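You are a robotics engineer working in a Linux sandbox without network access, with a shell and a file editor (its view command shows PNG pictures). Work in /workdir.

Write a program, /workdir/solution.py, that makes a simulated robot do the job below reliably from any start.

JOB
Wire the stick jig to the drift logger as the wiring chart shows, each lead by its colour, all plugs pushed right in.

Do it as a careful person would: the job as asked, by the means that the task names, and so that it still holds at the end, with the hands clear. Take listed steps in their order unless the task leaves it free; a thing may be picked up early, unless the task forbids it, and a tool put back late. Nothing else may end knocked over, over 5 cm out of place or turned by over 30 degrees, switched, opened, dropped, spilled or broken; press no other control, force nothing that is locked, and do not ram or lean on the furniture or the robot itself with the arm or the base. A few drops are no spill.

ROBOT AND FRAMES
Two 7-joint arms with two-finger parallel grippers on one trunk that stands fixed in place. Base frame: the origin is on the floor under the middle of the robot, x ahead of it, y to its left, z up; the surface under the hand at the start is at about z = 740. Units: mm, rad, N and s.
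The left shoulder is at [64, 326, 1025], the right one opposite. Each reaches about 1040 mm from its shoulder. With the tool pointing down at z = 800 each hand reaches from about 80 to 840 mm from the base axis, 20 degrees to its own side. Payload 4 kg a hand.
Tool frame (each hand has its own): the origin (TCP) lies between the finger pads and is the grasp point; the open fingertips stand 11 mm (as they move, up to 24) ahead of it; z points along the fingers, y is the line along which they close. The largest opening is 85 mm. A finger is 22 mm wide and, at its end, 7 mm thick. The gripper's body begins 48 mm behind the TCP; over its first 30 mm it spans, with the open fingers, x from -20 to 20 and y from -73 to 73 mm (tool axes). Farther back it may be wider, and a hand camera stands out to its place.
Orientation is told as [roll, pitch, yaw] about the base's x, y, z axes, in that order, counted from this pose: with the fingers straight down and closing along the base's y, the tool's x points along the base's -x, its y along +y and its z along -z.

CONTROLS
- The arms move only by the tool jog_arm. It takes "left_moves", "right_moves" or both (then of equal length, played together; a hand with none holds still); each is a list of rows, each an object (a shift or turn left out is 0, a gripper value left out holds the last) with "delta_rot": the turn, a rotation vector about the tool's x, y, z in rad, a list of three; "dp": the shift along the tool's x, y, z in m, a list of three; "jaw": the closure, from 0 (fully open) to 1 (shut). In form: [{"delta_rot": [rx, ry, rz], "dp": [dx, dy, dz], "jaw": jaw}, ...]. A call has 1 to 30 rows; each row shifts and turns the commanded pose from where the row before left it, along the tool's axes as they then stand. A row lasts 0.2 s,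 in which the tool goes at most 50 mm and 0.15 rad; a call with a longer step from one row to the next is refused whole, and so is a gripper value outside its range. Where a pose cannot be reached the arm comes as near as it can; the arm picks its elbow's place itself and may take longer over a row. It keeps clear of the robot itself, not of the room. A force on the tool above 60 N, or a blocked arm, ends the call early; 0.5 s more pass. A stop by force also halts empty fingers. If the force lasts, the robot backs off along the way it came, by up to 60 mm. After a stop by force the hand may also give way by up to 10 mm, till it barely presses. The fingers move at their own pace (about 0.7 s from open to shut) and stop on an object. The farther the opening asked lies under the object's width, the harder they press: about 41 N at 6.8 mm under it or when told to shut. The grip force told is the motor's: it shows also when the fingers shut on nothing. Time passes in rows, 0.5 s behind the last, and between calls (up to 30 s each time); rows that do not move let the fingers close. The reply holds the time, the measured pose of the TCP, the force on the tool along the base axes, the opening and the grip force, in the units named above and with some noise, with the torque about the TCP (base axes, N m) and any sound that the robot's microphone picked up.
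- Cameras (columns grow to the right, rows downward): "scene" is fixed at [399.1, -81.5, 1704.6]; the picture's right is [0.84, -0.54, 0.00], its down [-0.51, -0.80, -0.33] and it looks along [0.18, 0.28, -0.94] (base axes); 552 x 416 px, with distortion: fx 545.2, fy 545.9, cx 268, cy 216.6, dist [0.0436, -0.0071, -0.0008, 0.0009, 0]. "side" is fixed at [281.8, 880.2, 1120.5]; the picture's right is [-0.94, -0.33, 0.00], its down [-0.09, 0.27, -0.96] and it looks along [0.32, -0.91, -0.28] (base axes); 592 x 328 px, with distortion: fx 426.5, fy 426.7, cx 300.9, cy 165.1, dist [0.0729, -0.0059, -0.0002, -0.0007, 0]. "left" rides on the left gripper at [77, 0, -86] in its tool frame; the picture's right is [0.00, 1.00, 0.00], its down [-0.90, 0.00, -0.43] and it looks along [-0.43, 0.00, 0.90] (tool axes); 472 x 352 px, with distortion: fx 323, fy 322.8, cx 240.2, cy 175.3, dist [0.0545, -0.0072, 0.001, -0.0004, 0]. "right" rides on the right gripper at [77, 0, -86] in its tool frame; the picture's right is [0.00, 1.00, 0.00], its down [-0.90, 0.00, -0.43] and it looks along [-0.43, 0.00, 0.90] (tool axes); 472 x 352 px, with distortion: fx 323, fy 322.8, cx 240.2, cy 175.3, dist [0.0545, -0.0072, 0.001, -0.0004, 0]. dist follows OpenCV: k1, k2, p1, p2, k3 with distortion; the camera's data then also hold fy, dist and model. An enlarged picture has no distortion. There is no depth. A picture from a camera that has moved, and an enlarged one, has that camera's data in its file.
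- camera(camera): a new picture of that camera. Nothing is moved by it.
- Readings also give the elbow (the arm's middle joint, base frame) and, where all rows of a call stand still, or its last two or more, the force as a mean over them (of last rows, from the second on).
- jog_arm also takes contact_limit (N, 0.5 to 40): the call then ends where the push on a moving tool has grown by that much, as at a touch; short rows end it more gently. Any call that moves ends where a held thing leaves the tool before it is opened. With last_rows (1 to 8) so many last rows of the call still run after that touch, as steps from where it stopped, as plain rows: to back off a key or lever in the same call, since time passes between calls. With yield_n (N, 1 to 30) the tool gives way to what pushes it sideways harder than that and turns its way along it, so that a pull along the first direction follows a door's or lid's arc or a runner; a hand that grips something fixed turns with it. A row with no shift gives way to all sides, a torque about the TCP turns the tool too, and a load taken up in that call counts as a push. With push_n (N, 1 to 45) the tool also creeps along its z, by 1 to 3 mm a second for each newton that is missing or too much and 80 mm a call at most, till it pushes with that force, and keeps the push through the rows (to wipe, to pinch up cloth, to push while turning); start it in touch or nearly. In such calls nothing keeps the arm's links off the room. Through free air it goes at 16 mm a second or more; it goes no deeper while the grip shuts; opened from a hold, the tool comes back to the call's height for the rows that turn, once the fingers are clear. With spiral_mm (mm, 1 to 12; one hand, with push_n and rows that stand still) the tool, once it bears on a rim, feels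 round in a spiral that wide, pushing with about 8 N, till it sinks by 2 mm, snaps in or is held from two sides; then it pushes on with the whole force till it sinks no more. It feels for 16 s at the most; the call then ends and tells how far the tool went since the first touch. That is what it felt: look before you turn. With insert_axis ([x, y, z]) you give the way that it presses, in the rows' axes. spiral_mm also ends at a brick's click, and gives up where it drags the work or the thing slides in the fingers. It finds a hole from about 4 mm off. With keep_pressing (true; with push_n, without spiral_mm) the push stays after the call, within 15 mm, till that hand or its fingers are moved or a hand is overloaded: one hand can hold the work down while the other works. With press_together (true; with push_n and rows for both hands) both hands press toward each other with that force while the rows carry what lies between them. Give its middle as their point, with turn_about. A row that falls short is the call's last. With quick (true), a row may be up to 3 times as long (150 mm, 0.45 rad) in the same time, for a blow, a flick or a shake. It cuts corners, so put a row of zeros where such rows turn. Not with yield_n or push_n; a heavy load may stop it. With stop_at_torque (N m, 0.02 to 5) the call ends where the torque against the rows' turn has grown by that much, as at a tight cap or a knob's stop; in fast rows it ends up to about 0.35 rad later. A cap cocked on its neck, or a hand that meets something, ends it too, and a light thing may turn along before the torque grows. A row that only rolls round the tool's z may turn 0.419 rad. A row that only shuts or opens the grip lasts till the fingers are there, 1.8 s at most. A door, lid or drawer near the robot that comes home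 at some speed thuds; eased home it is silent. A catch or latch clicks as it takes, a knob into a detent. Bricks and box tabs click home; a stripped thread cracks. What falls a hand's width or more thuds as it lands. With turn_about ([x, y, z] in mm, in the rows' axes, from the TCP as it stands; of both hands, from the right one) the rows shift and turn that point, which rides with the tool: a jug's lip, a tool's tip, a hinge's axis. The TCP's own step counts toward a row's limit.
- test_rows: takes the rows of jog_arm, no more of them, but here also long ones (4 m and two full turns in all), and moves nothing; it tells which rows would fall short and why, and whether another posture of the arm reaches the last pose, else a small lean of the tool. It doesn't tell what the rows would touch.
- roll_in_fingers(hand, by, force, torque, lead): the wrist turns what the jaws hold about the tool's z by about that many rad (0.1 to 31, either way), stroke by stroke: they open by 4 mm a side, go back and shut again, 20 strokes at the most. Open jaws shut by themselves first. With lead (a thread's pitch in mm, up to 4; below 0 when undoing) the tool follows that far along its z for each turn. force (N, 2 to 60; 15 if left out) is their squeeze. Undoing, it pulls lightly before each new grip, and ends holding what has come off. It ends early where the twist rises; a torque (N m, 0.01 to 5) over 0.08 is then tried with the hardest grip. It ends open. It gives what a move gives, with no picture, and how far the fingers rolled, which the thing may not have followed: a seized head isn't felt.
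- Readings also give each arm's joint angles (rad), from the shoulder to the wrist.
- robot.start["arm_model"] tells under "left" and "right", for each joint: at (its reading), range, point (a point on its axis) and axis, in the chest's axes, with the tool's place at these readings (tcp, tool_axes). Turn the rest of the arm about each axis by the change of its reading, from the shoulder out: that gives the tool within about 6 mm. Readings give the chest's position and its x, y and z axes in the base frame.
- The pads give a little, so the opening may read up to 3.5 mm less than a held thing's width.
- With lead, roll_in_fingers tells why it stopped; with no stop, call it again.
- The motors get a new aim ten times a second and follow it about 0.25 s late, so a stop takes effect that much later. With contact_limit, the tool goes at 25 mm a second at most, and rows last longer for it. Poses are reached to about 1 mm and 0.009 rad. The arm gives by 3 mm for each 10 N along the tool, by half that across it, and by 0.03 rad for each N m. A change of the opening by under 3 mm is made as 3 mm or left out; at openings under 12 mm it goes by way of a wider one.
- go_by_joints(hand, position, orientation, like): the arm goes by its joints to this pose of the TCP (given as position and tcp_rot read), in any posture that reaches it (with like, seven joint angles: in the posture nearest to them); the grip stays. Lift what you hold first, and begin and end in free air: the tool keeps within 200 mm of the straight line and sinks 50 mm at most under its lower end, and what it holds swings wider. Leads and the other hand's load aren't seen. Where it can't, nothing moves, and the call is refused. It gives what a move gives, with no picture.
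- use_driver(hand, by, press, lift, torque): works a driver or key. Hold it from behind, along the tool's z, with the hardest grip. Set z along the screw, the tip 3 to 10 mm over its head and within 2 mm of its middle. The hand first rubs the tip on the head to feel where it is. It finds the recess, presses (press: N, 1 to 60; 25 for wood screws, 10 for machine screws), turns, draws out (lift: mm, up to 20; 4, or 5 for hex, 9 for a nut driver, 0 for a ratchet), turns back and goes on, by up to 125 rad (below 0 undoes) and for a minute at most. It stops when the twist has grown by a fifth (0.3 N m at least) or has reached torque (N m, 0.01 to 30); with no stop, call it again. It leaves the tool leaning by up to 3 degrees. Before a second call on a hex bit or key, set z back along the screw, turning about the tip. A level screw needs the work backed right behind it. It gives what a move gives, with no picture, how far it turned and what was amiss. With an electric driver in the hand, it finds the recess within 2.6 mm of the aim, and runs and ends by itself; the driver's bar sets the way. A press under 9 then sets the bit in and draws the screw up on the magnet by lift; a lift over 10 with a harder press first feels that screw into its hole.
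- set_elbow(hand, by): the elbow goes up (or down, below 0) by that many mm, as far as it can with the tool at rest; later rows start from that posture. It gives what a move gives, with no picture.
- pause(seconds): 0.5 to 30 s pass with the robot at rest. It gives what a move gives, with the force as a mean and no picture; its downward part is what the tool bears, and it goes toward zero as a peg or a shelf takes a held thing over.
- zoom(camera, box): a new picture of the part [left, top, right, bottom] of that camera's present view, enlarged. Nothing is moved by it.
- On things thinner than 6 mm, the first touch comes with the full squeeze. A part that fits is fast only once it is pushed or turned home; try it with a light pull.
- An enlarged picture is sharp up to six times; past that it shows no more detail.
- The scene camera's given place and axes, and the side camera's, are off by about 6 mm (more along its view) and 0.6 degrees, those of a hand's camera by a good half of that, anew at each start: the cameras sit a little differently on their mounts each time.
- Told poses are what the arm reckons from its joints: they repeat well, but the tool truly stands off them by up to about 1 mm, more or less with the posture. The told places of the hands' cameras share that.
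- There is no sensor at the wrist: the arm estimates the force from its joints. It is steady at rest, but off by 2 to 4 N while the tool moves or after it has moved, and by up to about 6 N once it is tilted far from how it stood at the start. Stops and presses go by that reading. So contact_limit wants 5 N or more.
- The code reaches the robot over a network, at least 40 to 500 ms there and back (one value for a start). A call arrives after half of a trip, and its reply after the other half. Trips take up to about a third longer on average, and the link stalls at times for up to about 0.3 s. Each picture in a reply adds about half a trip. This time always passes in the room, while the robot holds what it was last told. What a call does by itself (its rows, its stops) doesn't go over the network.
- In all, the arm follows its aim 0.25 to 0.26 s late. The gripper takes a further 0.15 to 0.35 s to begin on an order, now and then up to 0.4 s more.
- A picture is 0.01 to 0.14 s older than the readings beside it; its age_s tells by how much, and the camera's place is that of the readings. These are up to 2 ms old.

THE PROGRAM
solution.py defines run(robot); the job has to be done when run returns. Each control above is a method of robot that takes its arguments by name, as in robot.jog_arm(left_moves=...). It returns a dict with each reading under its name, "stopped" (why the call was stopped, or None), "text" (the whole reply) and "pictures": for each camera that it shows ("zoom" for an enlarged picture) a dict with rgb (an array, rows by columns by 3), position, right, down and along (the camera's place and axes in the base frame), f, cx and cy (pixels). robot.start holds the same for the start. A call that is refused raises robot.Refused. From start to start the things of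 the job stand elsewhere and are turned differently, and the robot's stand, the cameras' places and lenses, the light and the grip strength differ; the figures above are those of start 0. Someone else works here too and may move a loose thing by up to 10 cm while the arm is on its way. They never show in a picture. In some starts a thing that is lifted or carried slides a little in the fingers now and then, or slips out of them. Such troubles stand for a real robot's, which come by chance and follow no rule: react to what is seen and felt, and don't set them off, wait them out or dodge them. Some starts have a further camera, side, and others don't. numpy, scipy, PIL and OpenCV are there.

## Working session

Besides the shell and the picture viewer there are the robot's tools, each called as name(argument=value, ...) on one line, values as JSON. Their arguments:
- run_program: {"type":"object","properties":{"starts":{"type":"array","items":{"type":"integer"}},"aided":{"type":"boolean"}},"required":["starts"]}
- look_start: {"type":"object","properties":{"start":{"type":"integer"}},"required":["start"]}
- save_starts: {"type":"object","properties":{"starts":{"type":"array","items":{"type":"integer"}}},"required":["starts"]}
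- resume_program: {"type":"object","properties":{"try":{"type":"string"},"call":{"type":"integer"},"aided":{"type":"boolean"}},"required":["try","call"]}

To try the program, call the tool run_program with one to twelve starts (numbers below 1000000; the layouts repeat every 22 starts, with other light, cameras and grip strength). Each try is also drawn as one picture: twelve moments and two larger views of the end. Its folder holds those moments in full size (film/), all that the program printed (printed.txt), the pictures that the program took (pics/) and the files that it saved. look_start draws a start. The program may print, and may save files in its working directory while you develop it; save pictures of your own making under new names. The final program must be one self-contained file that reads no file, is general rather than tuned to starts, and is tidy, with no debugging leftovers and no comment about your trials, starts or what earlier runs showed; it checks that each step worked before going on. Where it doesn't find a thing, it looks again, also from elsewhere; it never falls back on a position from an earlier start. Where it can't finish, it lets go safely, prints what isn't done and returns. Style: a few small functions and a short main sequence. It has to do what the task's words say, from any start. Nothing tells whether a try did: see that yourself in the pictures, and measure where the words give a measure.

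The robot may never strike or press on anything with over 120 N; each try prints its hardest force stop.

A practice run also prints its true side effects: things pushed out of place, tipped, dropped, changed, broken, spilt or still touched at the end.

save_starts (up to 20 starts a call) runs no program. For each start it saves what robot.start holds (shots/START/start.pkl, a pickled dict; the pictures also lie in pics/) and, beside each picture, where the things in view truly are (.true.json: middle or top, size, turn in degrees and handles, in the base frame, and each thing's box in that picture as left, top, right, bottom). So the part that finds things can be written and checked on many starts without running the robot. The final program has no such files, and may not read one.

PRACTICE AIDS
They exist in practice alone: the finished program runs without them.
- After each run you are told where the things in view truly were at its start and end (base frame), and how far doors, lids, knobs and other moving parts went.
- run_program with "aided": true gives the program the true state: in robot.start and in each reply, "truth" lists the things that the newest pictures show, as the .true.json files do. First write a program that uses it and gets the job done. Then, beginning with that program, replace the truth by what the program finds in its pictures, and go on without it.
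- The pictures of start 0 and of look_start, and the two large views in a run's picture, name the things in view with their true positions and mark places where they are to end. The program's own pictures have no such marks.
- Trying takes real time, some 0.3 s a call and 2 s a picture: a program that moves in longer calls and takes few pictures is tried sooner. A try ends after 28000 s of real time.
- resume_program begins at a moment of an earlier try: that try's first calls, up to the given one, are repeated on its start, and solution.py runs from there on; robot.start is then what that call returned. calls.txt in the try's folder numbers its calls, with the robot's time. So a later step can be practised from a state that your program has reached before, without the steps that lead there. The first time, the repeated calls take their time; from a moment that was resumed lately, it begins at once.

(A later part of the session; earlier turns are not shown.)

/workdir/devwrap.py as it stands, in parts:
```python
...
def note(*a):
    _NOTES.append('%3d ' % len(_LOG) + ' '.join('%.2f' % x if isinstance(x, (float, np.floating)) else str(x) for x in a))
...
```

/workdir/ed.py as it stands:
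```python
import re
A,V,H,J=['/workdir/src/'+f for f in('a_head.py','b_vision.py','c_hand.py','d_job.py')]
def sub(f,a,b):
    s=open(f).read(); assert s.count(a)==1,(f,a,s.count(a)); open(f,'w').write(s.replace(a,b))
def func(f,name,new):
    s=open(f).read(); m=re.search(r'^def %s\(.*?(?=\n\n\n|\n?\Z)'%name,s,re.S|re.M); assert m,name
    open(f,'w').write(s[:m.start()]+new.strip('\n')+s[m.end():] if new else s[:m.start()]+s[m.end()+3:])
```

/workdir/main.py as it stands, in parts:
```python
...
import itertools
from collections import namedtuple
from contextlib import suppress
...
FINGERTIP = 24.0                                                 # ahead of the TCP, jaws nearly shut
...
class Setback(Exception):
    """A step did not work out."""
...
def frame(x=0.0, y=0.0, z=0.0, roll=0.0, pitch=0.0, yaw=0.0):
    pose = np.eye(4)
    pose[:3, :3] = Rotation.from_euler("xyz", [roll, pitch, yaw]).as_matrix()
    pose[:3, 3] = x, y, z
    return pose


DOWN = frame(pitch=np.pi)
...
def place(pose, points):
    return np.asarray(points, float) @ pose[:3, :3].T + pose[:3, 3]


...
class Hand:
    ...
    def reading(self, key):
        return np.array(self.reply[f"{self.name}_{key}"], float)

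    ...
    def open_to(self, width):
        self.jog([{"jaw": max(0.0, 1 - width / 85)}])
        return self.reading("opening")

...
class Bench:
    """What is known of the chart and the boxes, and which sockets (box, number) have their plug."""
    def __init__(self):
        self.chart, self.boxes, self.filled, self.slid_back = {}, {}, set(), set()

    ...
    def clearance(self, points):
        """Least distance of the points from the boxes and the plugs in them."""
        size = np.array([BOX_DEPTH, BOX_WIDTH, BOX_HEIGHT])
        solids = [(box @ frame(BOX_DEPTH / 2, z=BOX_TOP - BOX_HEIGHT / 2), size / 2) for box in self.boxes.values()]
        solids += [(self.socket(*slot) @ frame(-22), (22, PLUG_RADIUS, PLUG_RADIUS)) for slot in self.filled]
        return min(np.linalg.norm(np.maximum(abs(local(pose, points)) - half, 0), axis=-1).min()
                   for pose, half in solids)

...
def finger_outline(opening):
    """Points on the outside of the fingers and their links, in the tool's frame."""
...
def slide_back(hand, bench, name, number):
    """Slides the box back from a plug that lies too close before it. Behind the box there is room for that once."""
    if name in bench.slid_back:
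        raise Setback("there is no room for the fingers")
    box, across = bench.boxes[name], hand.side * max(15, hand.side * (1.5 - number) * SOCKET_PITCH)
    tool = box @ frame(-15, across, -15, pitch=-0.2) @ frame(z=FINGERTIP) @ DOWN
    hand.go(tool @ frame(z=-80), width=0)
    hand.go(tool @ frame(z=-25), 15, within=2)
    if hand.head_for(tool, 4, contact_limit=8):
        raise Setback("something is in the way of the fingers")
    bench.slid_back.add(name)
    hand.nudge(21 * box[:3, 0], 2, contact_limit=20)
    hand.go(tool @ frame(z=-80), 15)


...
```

View /workdir/tmp/a.png

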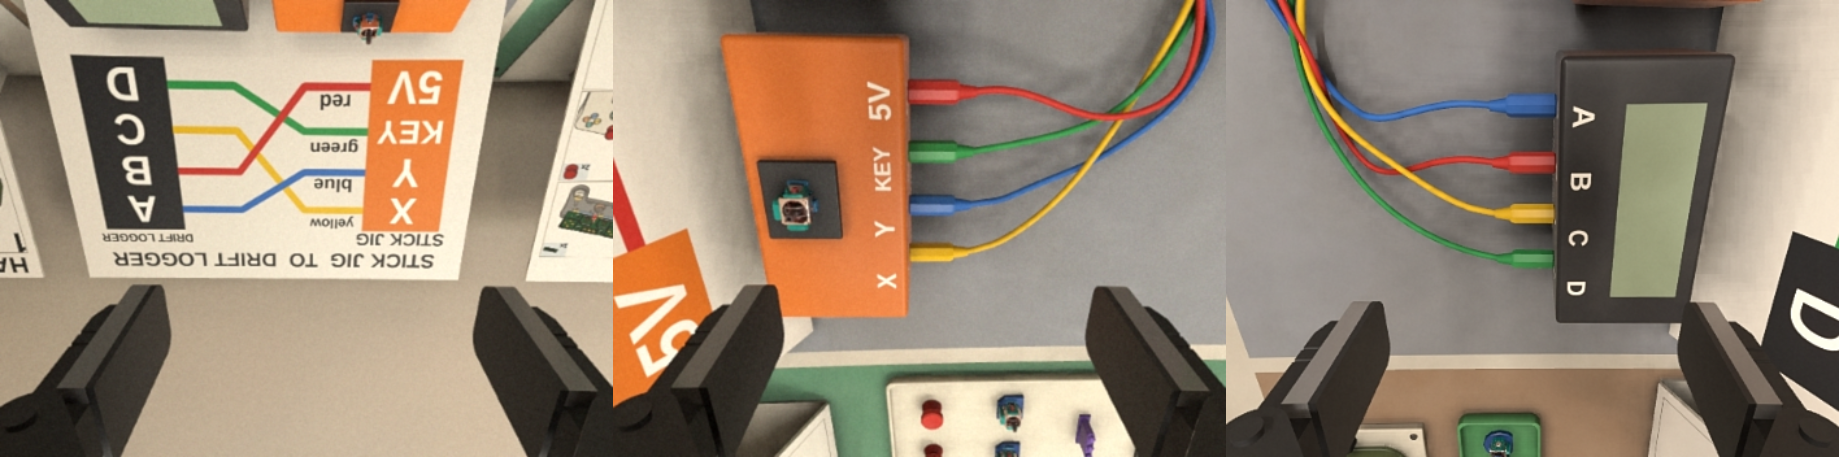

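run_program(starts=[231,232,233,234,235,236,237,238,239,240,241])

```text
start 231: the program ran to its end; ended at 520 s after 333 calls; force stops 0; side effects: none; picture: runs/028_start231/film.png
truly, at the start (base frame, mm): yellow lead middle [540.0, 28.0, 742.0]; yellow plug middle [536.0, 218.0, 746.0], turned -179.0 degrees; yellow plug middle [545.0, -161.0, 746.0], turned -179.0 degrees; blue lead middle [667.0, 56.0, 742.0]; blue plug middle [699.0, 243.0, 746.0], turned 170.0 degrees; blue plug middle [635.0, -131.0, 746.0], turned 170.0 degrees; green lead middle [479.0, 32.0, 742.0]; green plug middle [481.0, 221.0, 746.0], turned 180.0 degrees; green plug middle [479.0, -158.0, 746.0], turned 180.0 degrees; red lead middle [583.0, 29.0, 742.0]; red plug middle [572.0, 218.0, 746.0], turned -176.0 degrees; red plug middle [596.0, -160.0, 746.0], turned -176.0 degrees; button pad middle [517.0, 327.0, 755.0], turned -90.0 degrees; lock ring middle [542.0, -321.0, 773.0], turned -90.0 degrees; direction pad middle [517.0, 381.0, 754.0], turned -90.0 degrees; menu key strip middle [577.0, 354.0, 754.0], turned -90.0 degrees
truly, at the end (base frame, mm): yellow lead middle [600.0, 46.0, 759.0]; yellow plug middle [680.0, 169.0, 774.0], turned 93.0 degrees; yellow plug middle [690.0, -63.0, 774.0], turned -88.0 degrees; blue lead middle [597.0, 49.0, 759.0]; blue plug middle [682.0, 138.0, 774.0], turned 93.0 degrees; blue plug middle [690.0, -1.0, 774.0], turned 89.0 degrees; green lead middle [596.0, 11.0, 761.0]; green plug middle [683.0, 107.0, 774.0], turned 93.0 degrees; green plug middle [690.0, -94.0, 774.0], turned -87.0 degrees; red lead middle [598.0, 13.0, 759.0]; red plug middle [685.0, 77.0, 774.0], turned 93.0 degrees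; red plug middle [690.0, -32.0, 774.0], turned 89.0 degrees; lock ring middle [542.0, -321.0, 773.0], turned -90.0 degrees; direction pad middle [517.0, 381.0, 754.0], turned -90.0 degrees; button pad middle [517.0, 327.0, 755.0], turned -90.0 degrees; handheld middle [530.0, -405.0, 760.0], turned -90.0 degrees
All four leads are wired as the chart shows.

start 232: the program ran to its end; ended at 619 s after 349 calls; force stops 0; side effects: none; picture: runs/028_start232/film.png
truly, at the start (base frame, mm): yellow lead middle [531.0, 74.0, 742.0]; yellow plug middle [529.0, 263.0, 746.0], turned -179.0 degrees; yellow plug middle [536.0, -116.0, 746.0], turned -179.0 degrees; blue lead middle [673.0, 46.0, 742.0]; blue plug middle [636.0, 232.0, 746.0], turned -169.0 degrees; blue plug middle [709.0, -140.0, 746.0], turned -169.0 degrees; green lead middle [480.0, 70.0, 742.0]; green plug middle [477.0, 260.0, 746.0], turned -179.0 degrees; green plug middle [485.0, -119.0, 746.0], turned -179.0 degrees; red lead middle [571.0, 30.0, 742.0]; red plug middle [576.0, 220.0, 746.0], turned 179.0 degrees; red plug middle [568.0, -159.0, 746.0], turned 179.0 degrees; lock ring middle [542.0, -271.0, 773.0], turned -90.0 degrees; new stick middle [655.0, -243.0, 762.0], turned -90.0 degrees; handheld middle [530.0, -355.0, 760.0], turned -90.0 degrees; new stick middle [655.0, -297.0, 762.0], turned -90.0 degrees
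truly, at the end (base frame, mm): yellow lead middle [599.0, 95.0, 763.0]; yellow plug middle [680.0, 215.0, 774.0], turned 89.0 degrees; yellow plug middle [689.0, -13.0, 774.0], turned -88.0 degrees; blue lead middle [590.0, 104.0, 757.0]; blue plug middle [679.0, 184.0, 774.0], turned 89.0 degrees; blue plug middle [689.0, 48.0, 774.0], turned -82.0 degrees; green lead middle [593.0, 57.0, 761.0]; green plug middle [679.0, 153.0, 774.0], turned 89.0 degrees; green plug middle [690.0, -44.0, 774.0], turned -86.0 degrees; red lead middle [595.0, 63.0, 761.0]; red plug middle [678.0, 122.0, 774.0], turned 89.0 degrees; red plug middle [690.0, 17.0, 774.0], turned 87.0 degrees; lock ring middle [542.0, -271.0, 773.0], turned -90.0 degrees; button pad middle [517.0, 377.0, 755.0], turned -90.0 degrees; direction pad middle [517.0, 431.0, 754.0], turned -90.0 degrees; handheld middle [530.0, -355.0, 760.0], turned -90.0 degrees
All four leads are wired as the chart shows.

start 233: the program ran to its end; ended at 470 s after 321 calls; force stops 0; side effects: none; picture: runs/028_start233/film.png
truly, at the start (base frame, mm): yellow lead middle [533.0, 35.0, 742.0]; yellow plug middle [534.0, 225.0, 746.0], turned -180.0 degrees; yellow plug middle [534.0, -154.0, 746.0], turned -180.0 degrees; blue lead middle [648.0, 50.0, 742.0]; blue plug middle [673.0, 238.0, 746.0], turned 172.0 degrees; blue plug middle [621.0, -137.0, 746.0], turned 172.0 degrees; green lead middle [486.0, -43.0, 742.0]; green plug middle [482.0, 147.0, 746.0], turned -179.0 degrees; green plug middle [491.0, -232.0, 746.0], turned -179.0 degrees; red lead middle [588.0, 12.0, 742.0]; red plug middle [597.0, 202.0, 746.0], turned 178.0 degrees; red plug middle [580.0, -177.0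, 746.0], turned 178.0 degrees; button pad middle [517.0, 327.0, 755.0], turned -90.0 degrees; lock ring middle [542.0, -321.0, 773.0], turned -90.0 degrees; direction pad middle [517.0, 381.0, 754.0], turned -90.0 degrees; menu key strip middle [577.0, 354.0, 754.0], turned -90.0 degrees
truly, at the end (base frame, mm): yellow lead middle [595.0, 51.0, 756.0]; yellow plug middle [664.0, 168.0, 774.0], turned 88.0 degrees; yellow plug middle [689.0, -63.0, 774.0], turned -86.0 degrees; blue lead middle [580.0, 64.0, 758.0]; blue plug middle [663.0, 137.0, 774.0], turned 88.0 degrees; blue plug middle [689.0, -1.0, 774.0], turned 89.0 degrees; green lead middle [585.0, 6.0, 761.0]; green plug middle [663.0, 106.0, 774.0], turned 88.0 degrees; green plug middle [689.0, -94.0, 774.0], turned -83.0 degrees; red lead middle [577.0, 17.0, 757.0]; red plug middle [662.0, 75.0, 774.0], turned 88.0 degrees; red plug middle [690.0, -32.0, 774.0], turned -87.0 degrees; lock ring middle [542.0, -321.0, 773.0], turned -90.0 degrees; direction pad middle [517.0, 381.0, 754.0], turned -90.0 degrees; button pad middle [517.0, 327.0, 755.0], turned -90.0 degrees; handheld middle [530.0, -405.0, 760.0], turned -90.0 degrees
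All four leads are wired as the chart shows.

start 234: the program ran to its end; ended at 512 s after 356 calls; force stops 0; side effects: none; picture: runs/028_start234/film.png
truly, at the start (base frame, mm): yellow lead middle [546.0, 64.0, 742.0]; yellow plug middle [554.0, 253.0, 746.0], turned 178.0 degrees; yellow plug middle [540.0, -125.0, 746.0], turned 178.0 degrees; blue lead middle [665.0, 93.0, 742.0]; blue plug middle [641.0, 281.0, 746.0], turned -173.0 degrees; blue plug middle [687.0, -95.0, 746.0], turned -173.0 degrees; green lead middle [485.0, 107.0, 742.0]; green plug middle [485.0, 297.0, 746.0], turned -180.0 degrees; green plug middle [487.0, -82.0, 746.0], turned -180.0 degrees; red lead middle [577.0, 134.0, 742.0]; red plug middle [580.0, 324.0, 746.0], turned 179.0 degrees; red plug middle [575.0, -55.0, 746.0], turned 179.0 degrees; lock ring middle [542.0, -221.0, 773.0], turned -90.0 degrees; button pad middle [517.0, 427.0, 755.0], turned -90.0 degrees
truly, at the end (base frame, mm): yellow lead middle [605.0, 150.0, 763.0]; yellow plug middle [689.0, 272.0, 774.0], turned 90.0 degrees; yellow plug middle [689.0, 37.0, 774.0], turned -84.0 degrees; blue lead middle [596.0, 156.0, 756.0]; blue plug middle [689.0, 241.0, 774.0], turned 89.0 degrees; blue plug middle [689.0, 99.0, 774.0], turned -84.0 degrees; green lead middle [599.0, 111.0, 761.0]; green plug middle [689.0, 210.0, 774.0], turned 90.0 degrees; green plug middle [690.0, 6.0, 774.0], turned -83.0 degrees; red lead middle [600.0, 118.0, 761.0]; red plug middle [689.0, 179.0, 774.0], turned 89.0 degrees; red plug middle [689.0, 68.0, 774.0], turned -86.0 degrees; lock ring middle [542.0, -221.0, 773.0], turned -90.0 degrees; handheld middle [530.0, -305.0, 760.0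], turned -90.0 degrees; button pad middle [517.0, 427.0, 755.0], turned -90.0 degrees; lock ring middle [542.0, -389.0, 773.0], turned -90.0 degrees
All four leads are wired as the chart shows.

start 235: the program ran to its end; ended at 560 s after 383 calls; force stops 0; side effects: none; picture: runs/028_start235/film.png
truly, at the start (base frame, mm): yellow lead middle [534.0, 146.0, 742.0]; yellow plug middle [540.0, 335.0, 746.0], turned 178.0 degrees; yellow plug middle [529.0, -44.0, 746.0], turned 178.0 degrees; blue lead middle [657.0, 160.0, 742.0]; blue plug middle [681.0, 348.0, 746.0], turned 171.0 degrees; blue plug middle [622.0, -25.0, 746.0], turned 169.0 degrees; green lead middle [499.0, 58.0, 742.0]; green plug middle [497.0, 247.0, 746.0], turned -179.0 degrees; green plug middle [503.0, -132.0, 746.0], turned -179.0 degrees; red lead middle [640.0, 162.0, 743.0]; red plug middle [605.0, 348.0, 746.0], turned -171.0 degrees; red plug middle [666.0, -25.0, 746.0], turned -180.0 degrees; lock ring middle [542.0, -221.0, 773.0], turned -90.0 degrees; new stick middle [655.0, -193.0, 762.0], turned -90.0 degrees; handheld middle [530.0, -305.0, 760.0], turned -90.0 degrees; button pad middle [517.0, 427.0, 755.0], turned -90.0 degrees
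truly, at the end (base frame, mm): yellow lead middle [589.0, 147.0, 762.0]; yellow plug middle [658.0, 267.0, 774.0], turned 96.0 degrees; yellow plug middle [689.0, 37.0, 774.0], turned -88.0 degrees; blue lead middle [579.0, 154.0, 758.0]; blue plug middle [661.0, 237.0, 774.0], turned 95.0 degrees; blue plug middle [689.0, 99.0, 774.0], turned 89.0 degrees; green lead middle [585.0, 100.0, 761.0]; green plug middle [664.0, 206.0, 774.0], turned 96.0 degrees; green plug middle [689.0, 6.0, 774.0], turned -87.0 degrees; red lead middle [585.0, 99.0, 755.0]; red plug middle [667.0, 175.0, 774.0], turned 95.0 degrees; red plug middle [689.0, 68.0, 774.0], turned 85.0 degrees; lock ring middle [542.0, -221.0, 773.0], turned -90.0 degrees; handheld middle [530.0, -305.0, 760.0], turned -90.0 degrees; button pad middle [517.0, 427.0, 755.0], turned -90.0 degrees; lock ring middle [542.0, -389.0, 773.0], turned -90.0 degrees
All four leads are wired as the chart shows.

start 236: the program ran to its end; ended at 499 s after 338 calls; force stops 0; side effects: none; picture: runs/028_start236/film.png
truly, at the start (base frame, mm): yellow lead middle [535.0, -31.0, 742.0]; yellow plug middle [529.0, 159.0, 746.0], turned -178.0 degrees; yellow plug middle [544.0, -220.0, 746.0], turned -178.0 degrees; blue lead middle [626.0, -11.0, 742.0]; blue plug middle [637.0, 178.0, 746.0], turned 176.0 degrees; blue plug middle [614.0, -200.0, 746.0], turned 176.0 degrees; green lead middle [495.0, -29.0, 742.0]; green plug middle [497.0, 161.0, 746.0], turned 180.0 degrees; green plug middle [495.0, -218.0, 746.0], turned 180.0 degrees; red lead middle [576.0, 23.0, 742.0]; red plug middle [574.0, 212.0, 746.0], turned -179.0 degrees; red plug middle [580.0, -166.0, 746.0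], turned -179.0 degrees; lock ring middle [542.0, -321.0, 773.0], turned -90.0 degrees; button pad middle [517.0, 327.0, 755.0], turned -90.0 degrees; direction pad middle [517.0, 381.0, 754.0], turned -90.0 degrees; menu key strip middle [577.0, 354.0, 754.0], turned -90.0 degrees
truly, at the end (base frame, mm): yellow lead middle [594.0, 43.0, 763.0]; yellow plug middle [668.0, 170.0, 774.0], turned 98.0 degrees; yellow plug middle [689.0, -63.0, 774.0], turned 81.0 degrees; blue lead middle [589.0, 47.0, 756.0]; blue plug middle [672.0, 139.0, 774.0], turned 98.0 degrees; blue plug middle [689.0, -1.0, 774.0], turned -88.0 degrees; green lead middle [592.0, 4.0, 761.0]; green plug middle [676.0, 109.0, 774.0], turned 98.0 degrees; green plug middle [690.0, -94.0, 774.0], turned -91.0 degrees; red lead middle [595.0, 11.0, 761.0]; red plug middle [681.0, 78.0, 774.0], turned 98.0 degrees; red plug middle [690.0, -32.0, 774.0], turned -87.0 degrees; lock ring middle [542.0, -321.0, 773.0], turned -90.0 degrees; button pad middle [517.0, 327.0, 755.0], turned -90.0 degrees; handheld middle [530.0, -405.0, 760.0], turned -90.0 degrees; menu key strip middle [577.0, 354.0, 754.0], turned -90.0 degrees
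All four leads are wired as the chart shows.

start 237: the program ran to its end; ended at 644 s after 387 calls; force stops 0; side effects: none; picture: runs/028_start237/film.png
truly, at the start (base frame, mm): yellow lead middle [531.0, 108.0, 742.0]; yellow plug middle [541.0, 298.0, 746.0], turned 177.0 degrees; yellow plug middle [522.0, -81.0, 746.0], turned 177.0 degrees; blue lead middle [598.0, 19.0, 742.0]; blue plug middle [614.0, 208.0, 746.0], turned 175.0 degrees; blue plug middle [582.0, -170.0, 746.0], turned 175.0 degrees; green lead middle [506.0, 30.0, 742.0]; green plug middle [494.0, 219.0, 746.0], turned -176.0 degrees; green plug middle [521.0, -159.0, 746.0], turned -176.0 degrees; red lead middle [701.0, -52.0, 742.0]; red plug middle [654.0, 132.0, 746.0], turned -165.0 degrees; red plug middle [749.0, -235.0, 746.0], turned -166.0 degrees; lock ring middle [542.0, -271.0, 773.0], turned -90.0 degrees; new stick middle [655.0, -243.0, 762.0], turned -90.0 degrees; handheld middle [530.0, -355.0, 760.0], turned -90.0 degrees; new stick middle [655.0, -297.0, 762.0], turned -90.0 degrees
truly, at the end (base frame, mm): yellow lead middle [606.0, 102.0, 764.0]; yellow plug middle [690.0, 214.0, 774.0], turned 90.0 degrees; yellow plug middle [692.0, -16.0, 774.0], turned -51.0 degrees; blue lead middle [593.0, 109.0, 758.0]; blue plug middle [690.0, 183.0, 774.0], turned 89.0 degrees; blue plug middle [690.0, 46.0, 774.0], turned -84.0 degrees; green lead middle [600.0, 54.0, 763.0]; green plug middle [690.0, 152.0, 774.0], turned 90.0 degrees; green plug middle [692.0, -47.0, 774.0], turned -92.0 degrees; red lead middle [594.0, 53.0, 756.0]; red plug middle [690.0, 121.0, 774.0], turned 89.0 degrees; red plug middle [691.0, 15.0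, 774.0], turned 90.0 degrees; lock ring middle [542.0, -271.0, 773.0], turned -90.0 degrees; button pad middle [517.0, 377.0, 755.0], turned -90.0 degrees; direction pad middle [517.0, 431.0, 754.0], turned -90.0 degrees; handheld middle [530.0, -355.0, 760.0], turned -90.0 degrees
All four leads are wired as the chart shows.

start 238: the program ran to its end; ended at 581 s after 368 calls; force stops 0; side effects: none; picture: runs/028_start238/film.png
truly, at the start (base frame, mm): yellow lead middle [531.0, 39.0, 742.0]; yellow plug middle [521.0, 228.0, 746.0], turned -177.0 degrees; yellow plug middle [541.0, -150.0, 746.0], turned -177.0 degrees; blue lead middle [651.0, 65.0, 742.0]; blue plug middle [684.0, 252.0, 746.0], turned 170.0 degrees; blue plug middle [618.0, -121.0, 746.0], turned 170.0 degrees; green lead middle [480.0, 49.0, 742.0]; green plug middle [482.0, 238.0, 746.0], turned 179.0 degrees; green plug middle [479.0, -141.0, 746.0], turned 180.0 degrees; red lead middle [564.0, -30.0, 742.0]; red plug middle [556.0, 159.0, 746.0], turned -177.0 degrees; red plug middle [573.0, -220.0, 746.0], turned -177.0 degrees; button pad middle [517.0, 327.0, 755.0], turned -90.0 degrees; lock ring middle [542.0, -321.0, 773.0], turned -90.0 degrees; direction pad middle [517.0, 381.0, 754.0], turned -90.0 degrees; menu key strip middle [577.0, 354.0, 754.0], turned -90.0 degrees
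truly, at the end (base frame, mm): yellow lead middle [598.0, 46.0, 763.0]; yellow plug middle [676.0, 172.0, 774.0], turned 96.0 degrees; yellow plug middle [689.0, -63.0, 774.0], turned 45.0 degrees; blue lead middle [591.0, 57.0, 758.0]; blue plug middle [679.0, 141.0, 774.0], turned 95.0 degrees; blue plug middle [690.0, -1.0, 774.0], turned 90.0 degrees; green lead middle [595.0, 7.0, 762.0]; green plug middle [682.0, 110.0, 774.0], turned 96.0 degrees; green plug middle [690.0, -94.0, 774.0], turned -89.0 degrees; red lead middle [597.0, 14.0, 761.0]; red plug middle [685.0, 80.0, 774.0], turned 95.0 degrees; red plug middle [690.0, -32.0, 774.0], turned -89.0 degrees; lock ring middle [542.0, -321.0, 773.0], turned -90.0 degrees; direction pad middle [517.0, 381.0, 754.0], turned -90.0 degrees; button pad middle [517.0, 327.0, 755.0], turned -90.0 degrees; handheld middle [530.0, -405.0, 760.0], turned -90.0 degrees
All four leads are wired as the chart shows.

start 239: the program ran to its end; ended at 548 s after 364 calls; force stops 0; side effects: none; picture: runs/028_start239/film.png
truly, at the start (base frame, mm): yellow lead middle [520.0, -38.0, 742.0]; yellow plug middle [552.0, 148.0, 746.0], turned 171.0 degrees; yellow plug middle [480.0, -223.0, 746.0], turned 169.0 degrees; blue lead middle [664.0, 22.0, 742.0]; blue plug middle [660.0, 211.0, 746.0], turned -179.0 degrees; blue plug middle [668.0, -167.0, 746.0], turned -179.0 degrees; green lead middle [513.0, 2.0, 743.0]; green plug middle [509.0, 191.0, 746.0], turned 180.0 degrees; green plug middle [520.0, -187.0, 746.0], turned 178.0 degrees; red lead middle [576.0, 44.0, 742.0]; red plug middle [584.0, 234.0, 746.0], turned 178.0 degrees; red plug middle [569.0, -145.0, 746.0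], turned 178.0 degrees; lock ring middle [542.0, -321.0, 773.0], turned -90.0 degrees; button pad middle [517.0, 327.0, 755.0], turned -90.0 degrees; direction pad middle [517.0, 381.0, 754.0], turned -90.0 degrees; menu key strip middle [577.0, 354.0, 754.0], turned -90.0 degrees
truly, at the end (base frame, mm): yellow lead middle [604.0, 51.0, 764.0]; yellow plug middle [689.0, 165.0, 774.0], turned 90.0 degrees; yellow plug middle [690.0, -63.0, 774.0], turned 83.0 degrees; blue lead middle [594.0, 56.0, 758.0]; blue plug middle [689.0, 134.0, 774.0], turned 90.0 degrees; blue plug middle [690.0, -1.0, 774.0], turned 89.0 degrees; green lead middle [597.0, 4.0, 759.0]; green plug middle [689.0, 103.0, 774.0], turned 90.0 degrees; green plug middle [690.0, -94.0, 774.0], turned -87.0 degrees; red lead middle [595.0, 11.0, 758.0]; red plug middle [689.0, 72.0, 774.0], turned 90.0 degrees; red plug middle [690.0, -32.0, 774.0], turned -88.0 degrees; lock ring middle [542.0, -321.0, 773.0], turned -90.0 degrees; direction pad middle [517.0, 381.0, 754.0], turned -90.0 degrees; button pad middle [517.0, 327.0, 755.0], turned -90.0 degrees; handheld middle [530.0, -405.0, 760.0], turned -90.0 degrees
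All four leads are wired as the chart shows.

start 240: the program ran to its end; ended at 523 s after 349 calls; force stops 0; side effects: none; picture: runs/028_start240/film.png
truly, at the start (base frame, mm): yellow lead middle [536.0, -18.0, 742.0]; yellow plug middle [530.0, 172.0, 746.0], turned -178.0 degrees; yellow plug middle [543.0, -207.0, 746.0], turned -178.0 degrees; blue lead middle [680.0, -71.0, 742.0]; blue plug middle [616.0, 107.0, 746.0], turned -161.0 degrees; blue plug middle [743.0, -250.0, 746.0], turned -161.0 degrees; green lead middle [489.0, -25.0, 742.0]; green plug middle [492.0, 165.0, 746.0], turned 179.0 degrees; green plug middle [486.0, -214.0, 746.0], turned 179.0 degrees; red lead middle [561.0, 56.0, 742.0]; red plug middle [568.0, 245.0, 746.0], turned 178.0 degrees; red plug middle [556.0, -133.0, 746.0], turned 178.0 degrees; lock ring middle [542.0, -321.0, 773.0], turned -90.0 degrees; button pad middle [517.0, 327.0, 755.0], turned -90.0 degrees; menu key strip middle [577.0, 354.0, 754.0], turned -90.0 degrees; direction pad middle [517.0, 381.0, 754.0], turned -90.0 degrees
truly, at the end (base frame, mm): yellow lead middle [582.0, 31.0, 761.0]; yellow plug middle [650.0, 154.0, 774.0], turned 106.0 degrees; yellow plug middle [690.0, -63.0, 774.0], turned 89.0 degrees; blue lead middle [584.0, 30.0, 756.0]; blue plug middle [659.0, 124.0, 774.0], turned 106.0 degrees; blue plug middle [690.0, -1.0, 774.0], turned -71.0 degrees; green lead middle [584.0, -9.0, 762.0]; green plug middle [667.0, 94.0, 774.0], turned 106.0 degrees; green plug middle [690.0, -94.0, 774.0], turned -90.0 degrees; red lead middle [586.0, -3.0, 757.0]; red plug middle [676.0, 64.0, 774.0], turned 106.0 degrees; red plug middle [690.0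, -32.0, 774.0], turned -89.0 degrees; lock ring middle [542.0, -321.0, 773.0], turned -90.0 degrees; direction pad middle [517.0, 381.0, 754.0], turned -90.0 degrees; button pad middle [517.0, 327.0, 755.0], turned -90.0 degrees; handheld middle [530.0, -405.0, 760.0], turned -90.0 degrees
All four leads are wired as the chart shows.

start 241: the program ran to its end; ended at 526 s after 348 calls; force stops 0; side effects: none; picture: runs/028_start241/film.png
truly, at the start (base frame, mm): yellow lead middle [531.0, -12.0, 742.0]; yellow plug middle [521.0, 177.0, 746.0], turned -177.0 degrees; yellow plug middle [542.0, -201.0, 746.0], turned -177.0 degrees; blue lead middle [661.0, 20.0, 742.0]; blue plug middle [615.0, 204.0, 746.0], turned -166.0 degrees; blue plug middle [706.0, -164.0, 746.0], turned -166.0 degrees; green lead middle [487.0, 61.0, 742.0]; green plug middle [482.0, 250.0, 746.0], turned -178.0 degrees; green plug middle [495.0, -129.0, 746.0], turned -178.0 degrees; red lead middle [558.0, 61.0, 742.0]; red plug middle [554.0, 250.0, 746.0], turned -179.0 degrees; red plug middle [564.0, -128.0, 746.0], turned -179.0 degrees; button pad middle [517.0, 327.0, 755.0], turned -90.0 degrees; direction pad middle [517.0, 381.0, 754.0], turned -90.0 degrees; menu key strip middle [577.0, 354.0, 754.0], turned -90.0 degrees; plug-in stick module middle [639.0, 327.0, 756.0], turned -90.0 degrees
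truly, at the end (base frame, mm): yellow lead middle [590.0, 45.0, 762.0]; yellow plug middle [663.0, 166.0, 774.0], turned 99.0 degrees; yellow plug middle [689.0, -63.0, 774.0], turned -89.0 degrees; blue lead middle [584.0, 50.0, 757.0]; blue plug middle [668.0, 135.0, 774.0], turned 99.0 degrees; blue plug middle [689.0, -1.0, 774.0], turned 85.0 degrees; green lead middle [589.0, 2.0, 762.0]; green plug middle [673.0, 105.0, 774.0], turned 99.0 degrees; green plug middle [689.0, -94.0, 774.0], turned -81.0 degrees; red lead middle [585.0, 12.0, 757.0]; red plug middle [677.0, 74.0, 774.0], turned 99.0 degrees; red plug middle [689.0, -32.0, 774.0], turned -85.0 degrees; lock ring middle [542.0, -321.0, 773.0], turned -90.0 degrees; direction pad middle [517.0, 381.0, 754.0], turned -90.0 degrees; button pad middle [517.0, 327.0, 755.0], turned -90.0 degrees; handheld middle [530.0, -405.0, 760.0], turned -90.0 degrees
All four leads are wired as the chart shows.
```

```bash
cd /workdir; grep -n "plug blue\|slide\|relocate\| jig " runs/026_start136/notes.txt | sed -n 8,26p; cat > t30.py <<'E'
import numpy as np, main as m
from main import *
class H: side=1
def grasps(bench,plug):
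    out=[]
    for lean in np.radians([0,8,-8,14,-14,20,-20]):
        for along in(-13,-20,-6):
            pose=plug@frame(along); radius=6; opening=21
            reach=(radius-0.4-(radius+7)*abs(np.sin(lean)))/np.cos(lean)
            tool=pose@frame(roll=lean)@frame(z=FINGERTIP-reach)@DOWN
            if bench.clearance(place(tool,finger_outline(opening)))>3: out.append((round(np.degrees(lean)),along))
    return out
b=Bench(); b.boxes={'jig':frame(700,166,773.8),'logger':frame(700,0,773.8)}
for d in range(10,50,2):
    print(d,len(grasps(b,frame(700-d,180,746,yaw=np.pi/2))),end='; ')
print()
for d in range(10,50,2):
    tool=frame(700-d,100,742,yaw=np.pi/2)@frame(z=FINGERTIP-1.6)@DOWN
    print(d,b.clearance(place(tool,finger_outline(13)))>3,end='; ')
E
python3 t30.py
```

```text
34: 77 gap jig 3 -0.27 0.21 0.97 1.84
35: 79 jig 0.60 [698.7 117.5  -0.2]
39: 90 jig 0.84 [698.5 120.   -0.4]
47:111 jig 1.00 [699.2 117.9  -0.1]
48:111 gap jig 2 0.70 0.22 0.97 1.32
49:111 gap jig 3 -0.17 0.76 1.00 2.76
50:113 jig 0.57 [698.6 117.8  -0.2]
52:115 plug blue [677.7 195.7 746. ] 73.28
53:119 slide [-11.1   1.8   1.8]
54:122 jig 0.94 [708.1 117.9  -1.7]
55:122 gap jig 2 0.79 0.76 0.99 2.11
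56:122 gap jig 3 -0.12 0.87 1.00 2.37
57:124 jig 0.26 [705.1 120.1  -5.5]
59:126 plug blue [677.7 196.1 746. ] 73.27
60:126 relocate blue [-34.   0.] [-20.   8.  21.]
62:137 jig 0.99 [708.5 118.2  -1.9]
63:137 gap jig 2 0.92 0.39 0.96 1.67
64:137 gap jig 3 0.11 0.56 1.00 2.60
65:139 jig 0.33 [704.5 120.7  -5.5]
10 0; 12 0; 14 0; 16 0; 18 0; 20 0; 22 0; 24 0; 26 0; 28 0; 30 0; 32 3; 34 3; 36 3; 38 6; 40 6; 42 6; 44 6; 46 9; 48 9; 
10 False; 12 False; 14 False; 16 False; 18 False; 20 False; 22 False; 24 False; 26 False; 28 False; 30 False; 32 False; 34 False; 36 False; 38 False; 40 False; 42 False; 44 False; 46 False; 48 False; 
```

```bash
cd /workdir && python3 - <<'E'
from ed import sub
M='/workdir/main.py'
sub(M,'from collections import namedtuple','from collections import Counter, namedtuple')
sub(M,'self.chart, self.boxes, self.filled, self.slid_back = {}, {}, set(), set()','self.chart, self.boxes, self.filled, self.slides = {}, {}, set(), Counter()')
sub(M,'''"""Slides the box back from a plug that lies too close before it. Behind the box there is room for that once."""
    if name in bench.slid_back:''','''"""Slides the box back from a plug that lies too close before it. Behind the box there is room for that twice."""
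    if bench.slides[name] == 2:''')
sub(M,'bench.slid_back.add(name)','bench.slides[name] += 1')
E
cat > inject.py <<'E'


# fault injection, practice only
_S = {'plan': None, 'n': -1, 'drop': None, 'rng': None}
_plug_in, _close_on, _go = plug_in, close_on, Hand.go
def plug_in(worker, holder, bench, name, number, plug, view, grasp):
    if _S['plan'] is None:
        _S['rng'] = np.random.default_rng(int(abs(worker.robot.start['pictures']['scene']['position'][0]) * 10))
        _S['plan'] = list(_S['rng'].permutation(['drop', 'drop', 'drop', 'skew', 'skew', 'box', '', '', '', '', '']))
    rng = _S['rng']; _S['n'] += 1
    what = _S['plan'][_S['n']] if _S['n'] < len(_S['plan']) else ''
    _S['drop'] = None
    if what == 'drop':
        _S['drop'] = [worker, int(rng.integers(1, 7))]
    if what == 'skew':
        d, p, z = rng.uniform(-4, 6), rng.uniform(-.2, .2), rng.uniform(-3, 0)
        grasp = grasp._replace(tool=grasp.tool @ frame(-d, 0, 19.5) @ frame(pitch=p) @ frame(z=-19.5 + z - 11 * abs(p)))
        note('INJECT skew', d, np.degrees(p), z)
    if what == 'box':
        s = rng.uniform(-25, 20), rng.uniform(-60, 60)
        bench.boxes[name] = frame(*s) @ bench.boxes[name]
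        note('INJECT box', *s)
    return _plug_in(worker, holder, bench, name, number, plug, view, grasp)
def _go2(self, goal, *a, **k):
    _go(self, goal, *a, **k)
    d = _S['drop']
    if d and d[0] is self and 9 < self.reading('opening') < 13:
        d[1] -= 1
        if d[1] == 0:
            _S['drop'] = None
            note('INJECT drop', self.pose[:3, 3])
            self.open_to(24); self.open_to(0)
            raise Setback('dropped')
Hand.go = _go2
E
cat main.py inject.py devwrap.py > solution.py && python3 -c "import solution"
```

```text
(no output)
```

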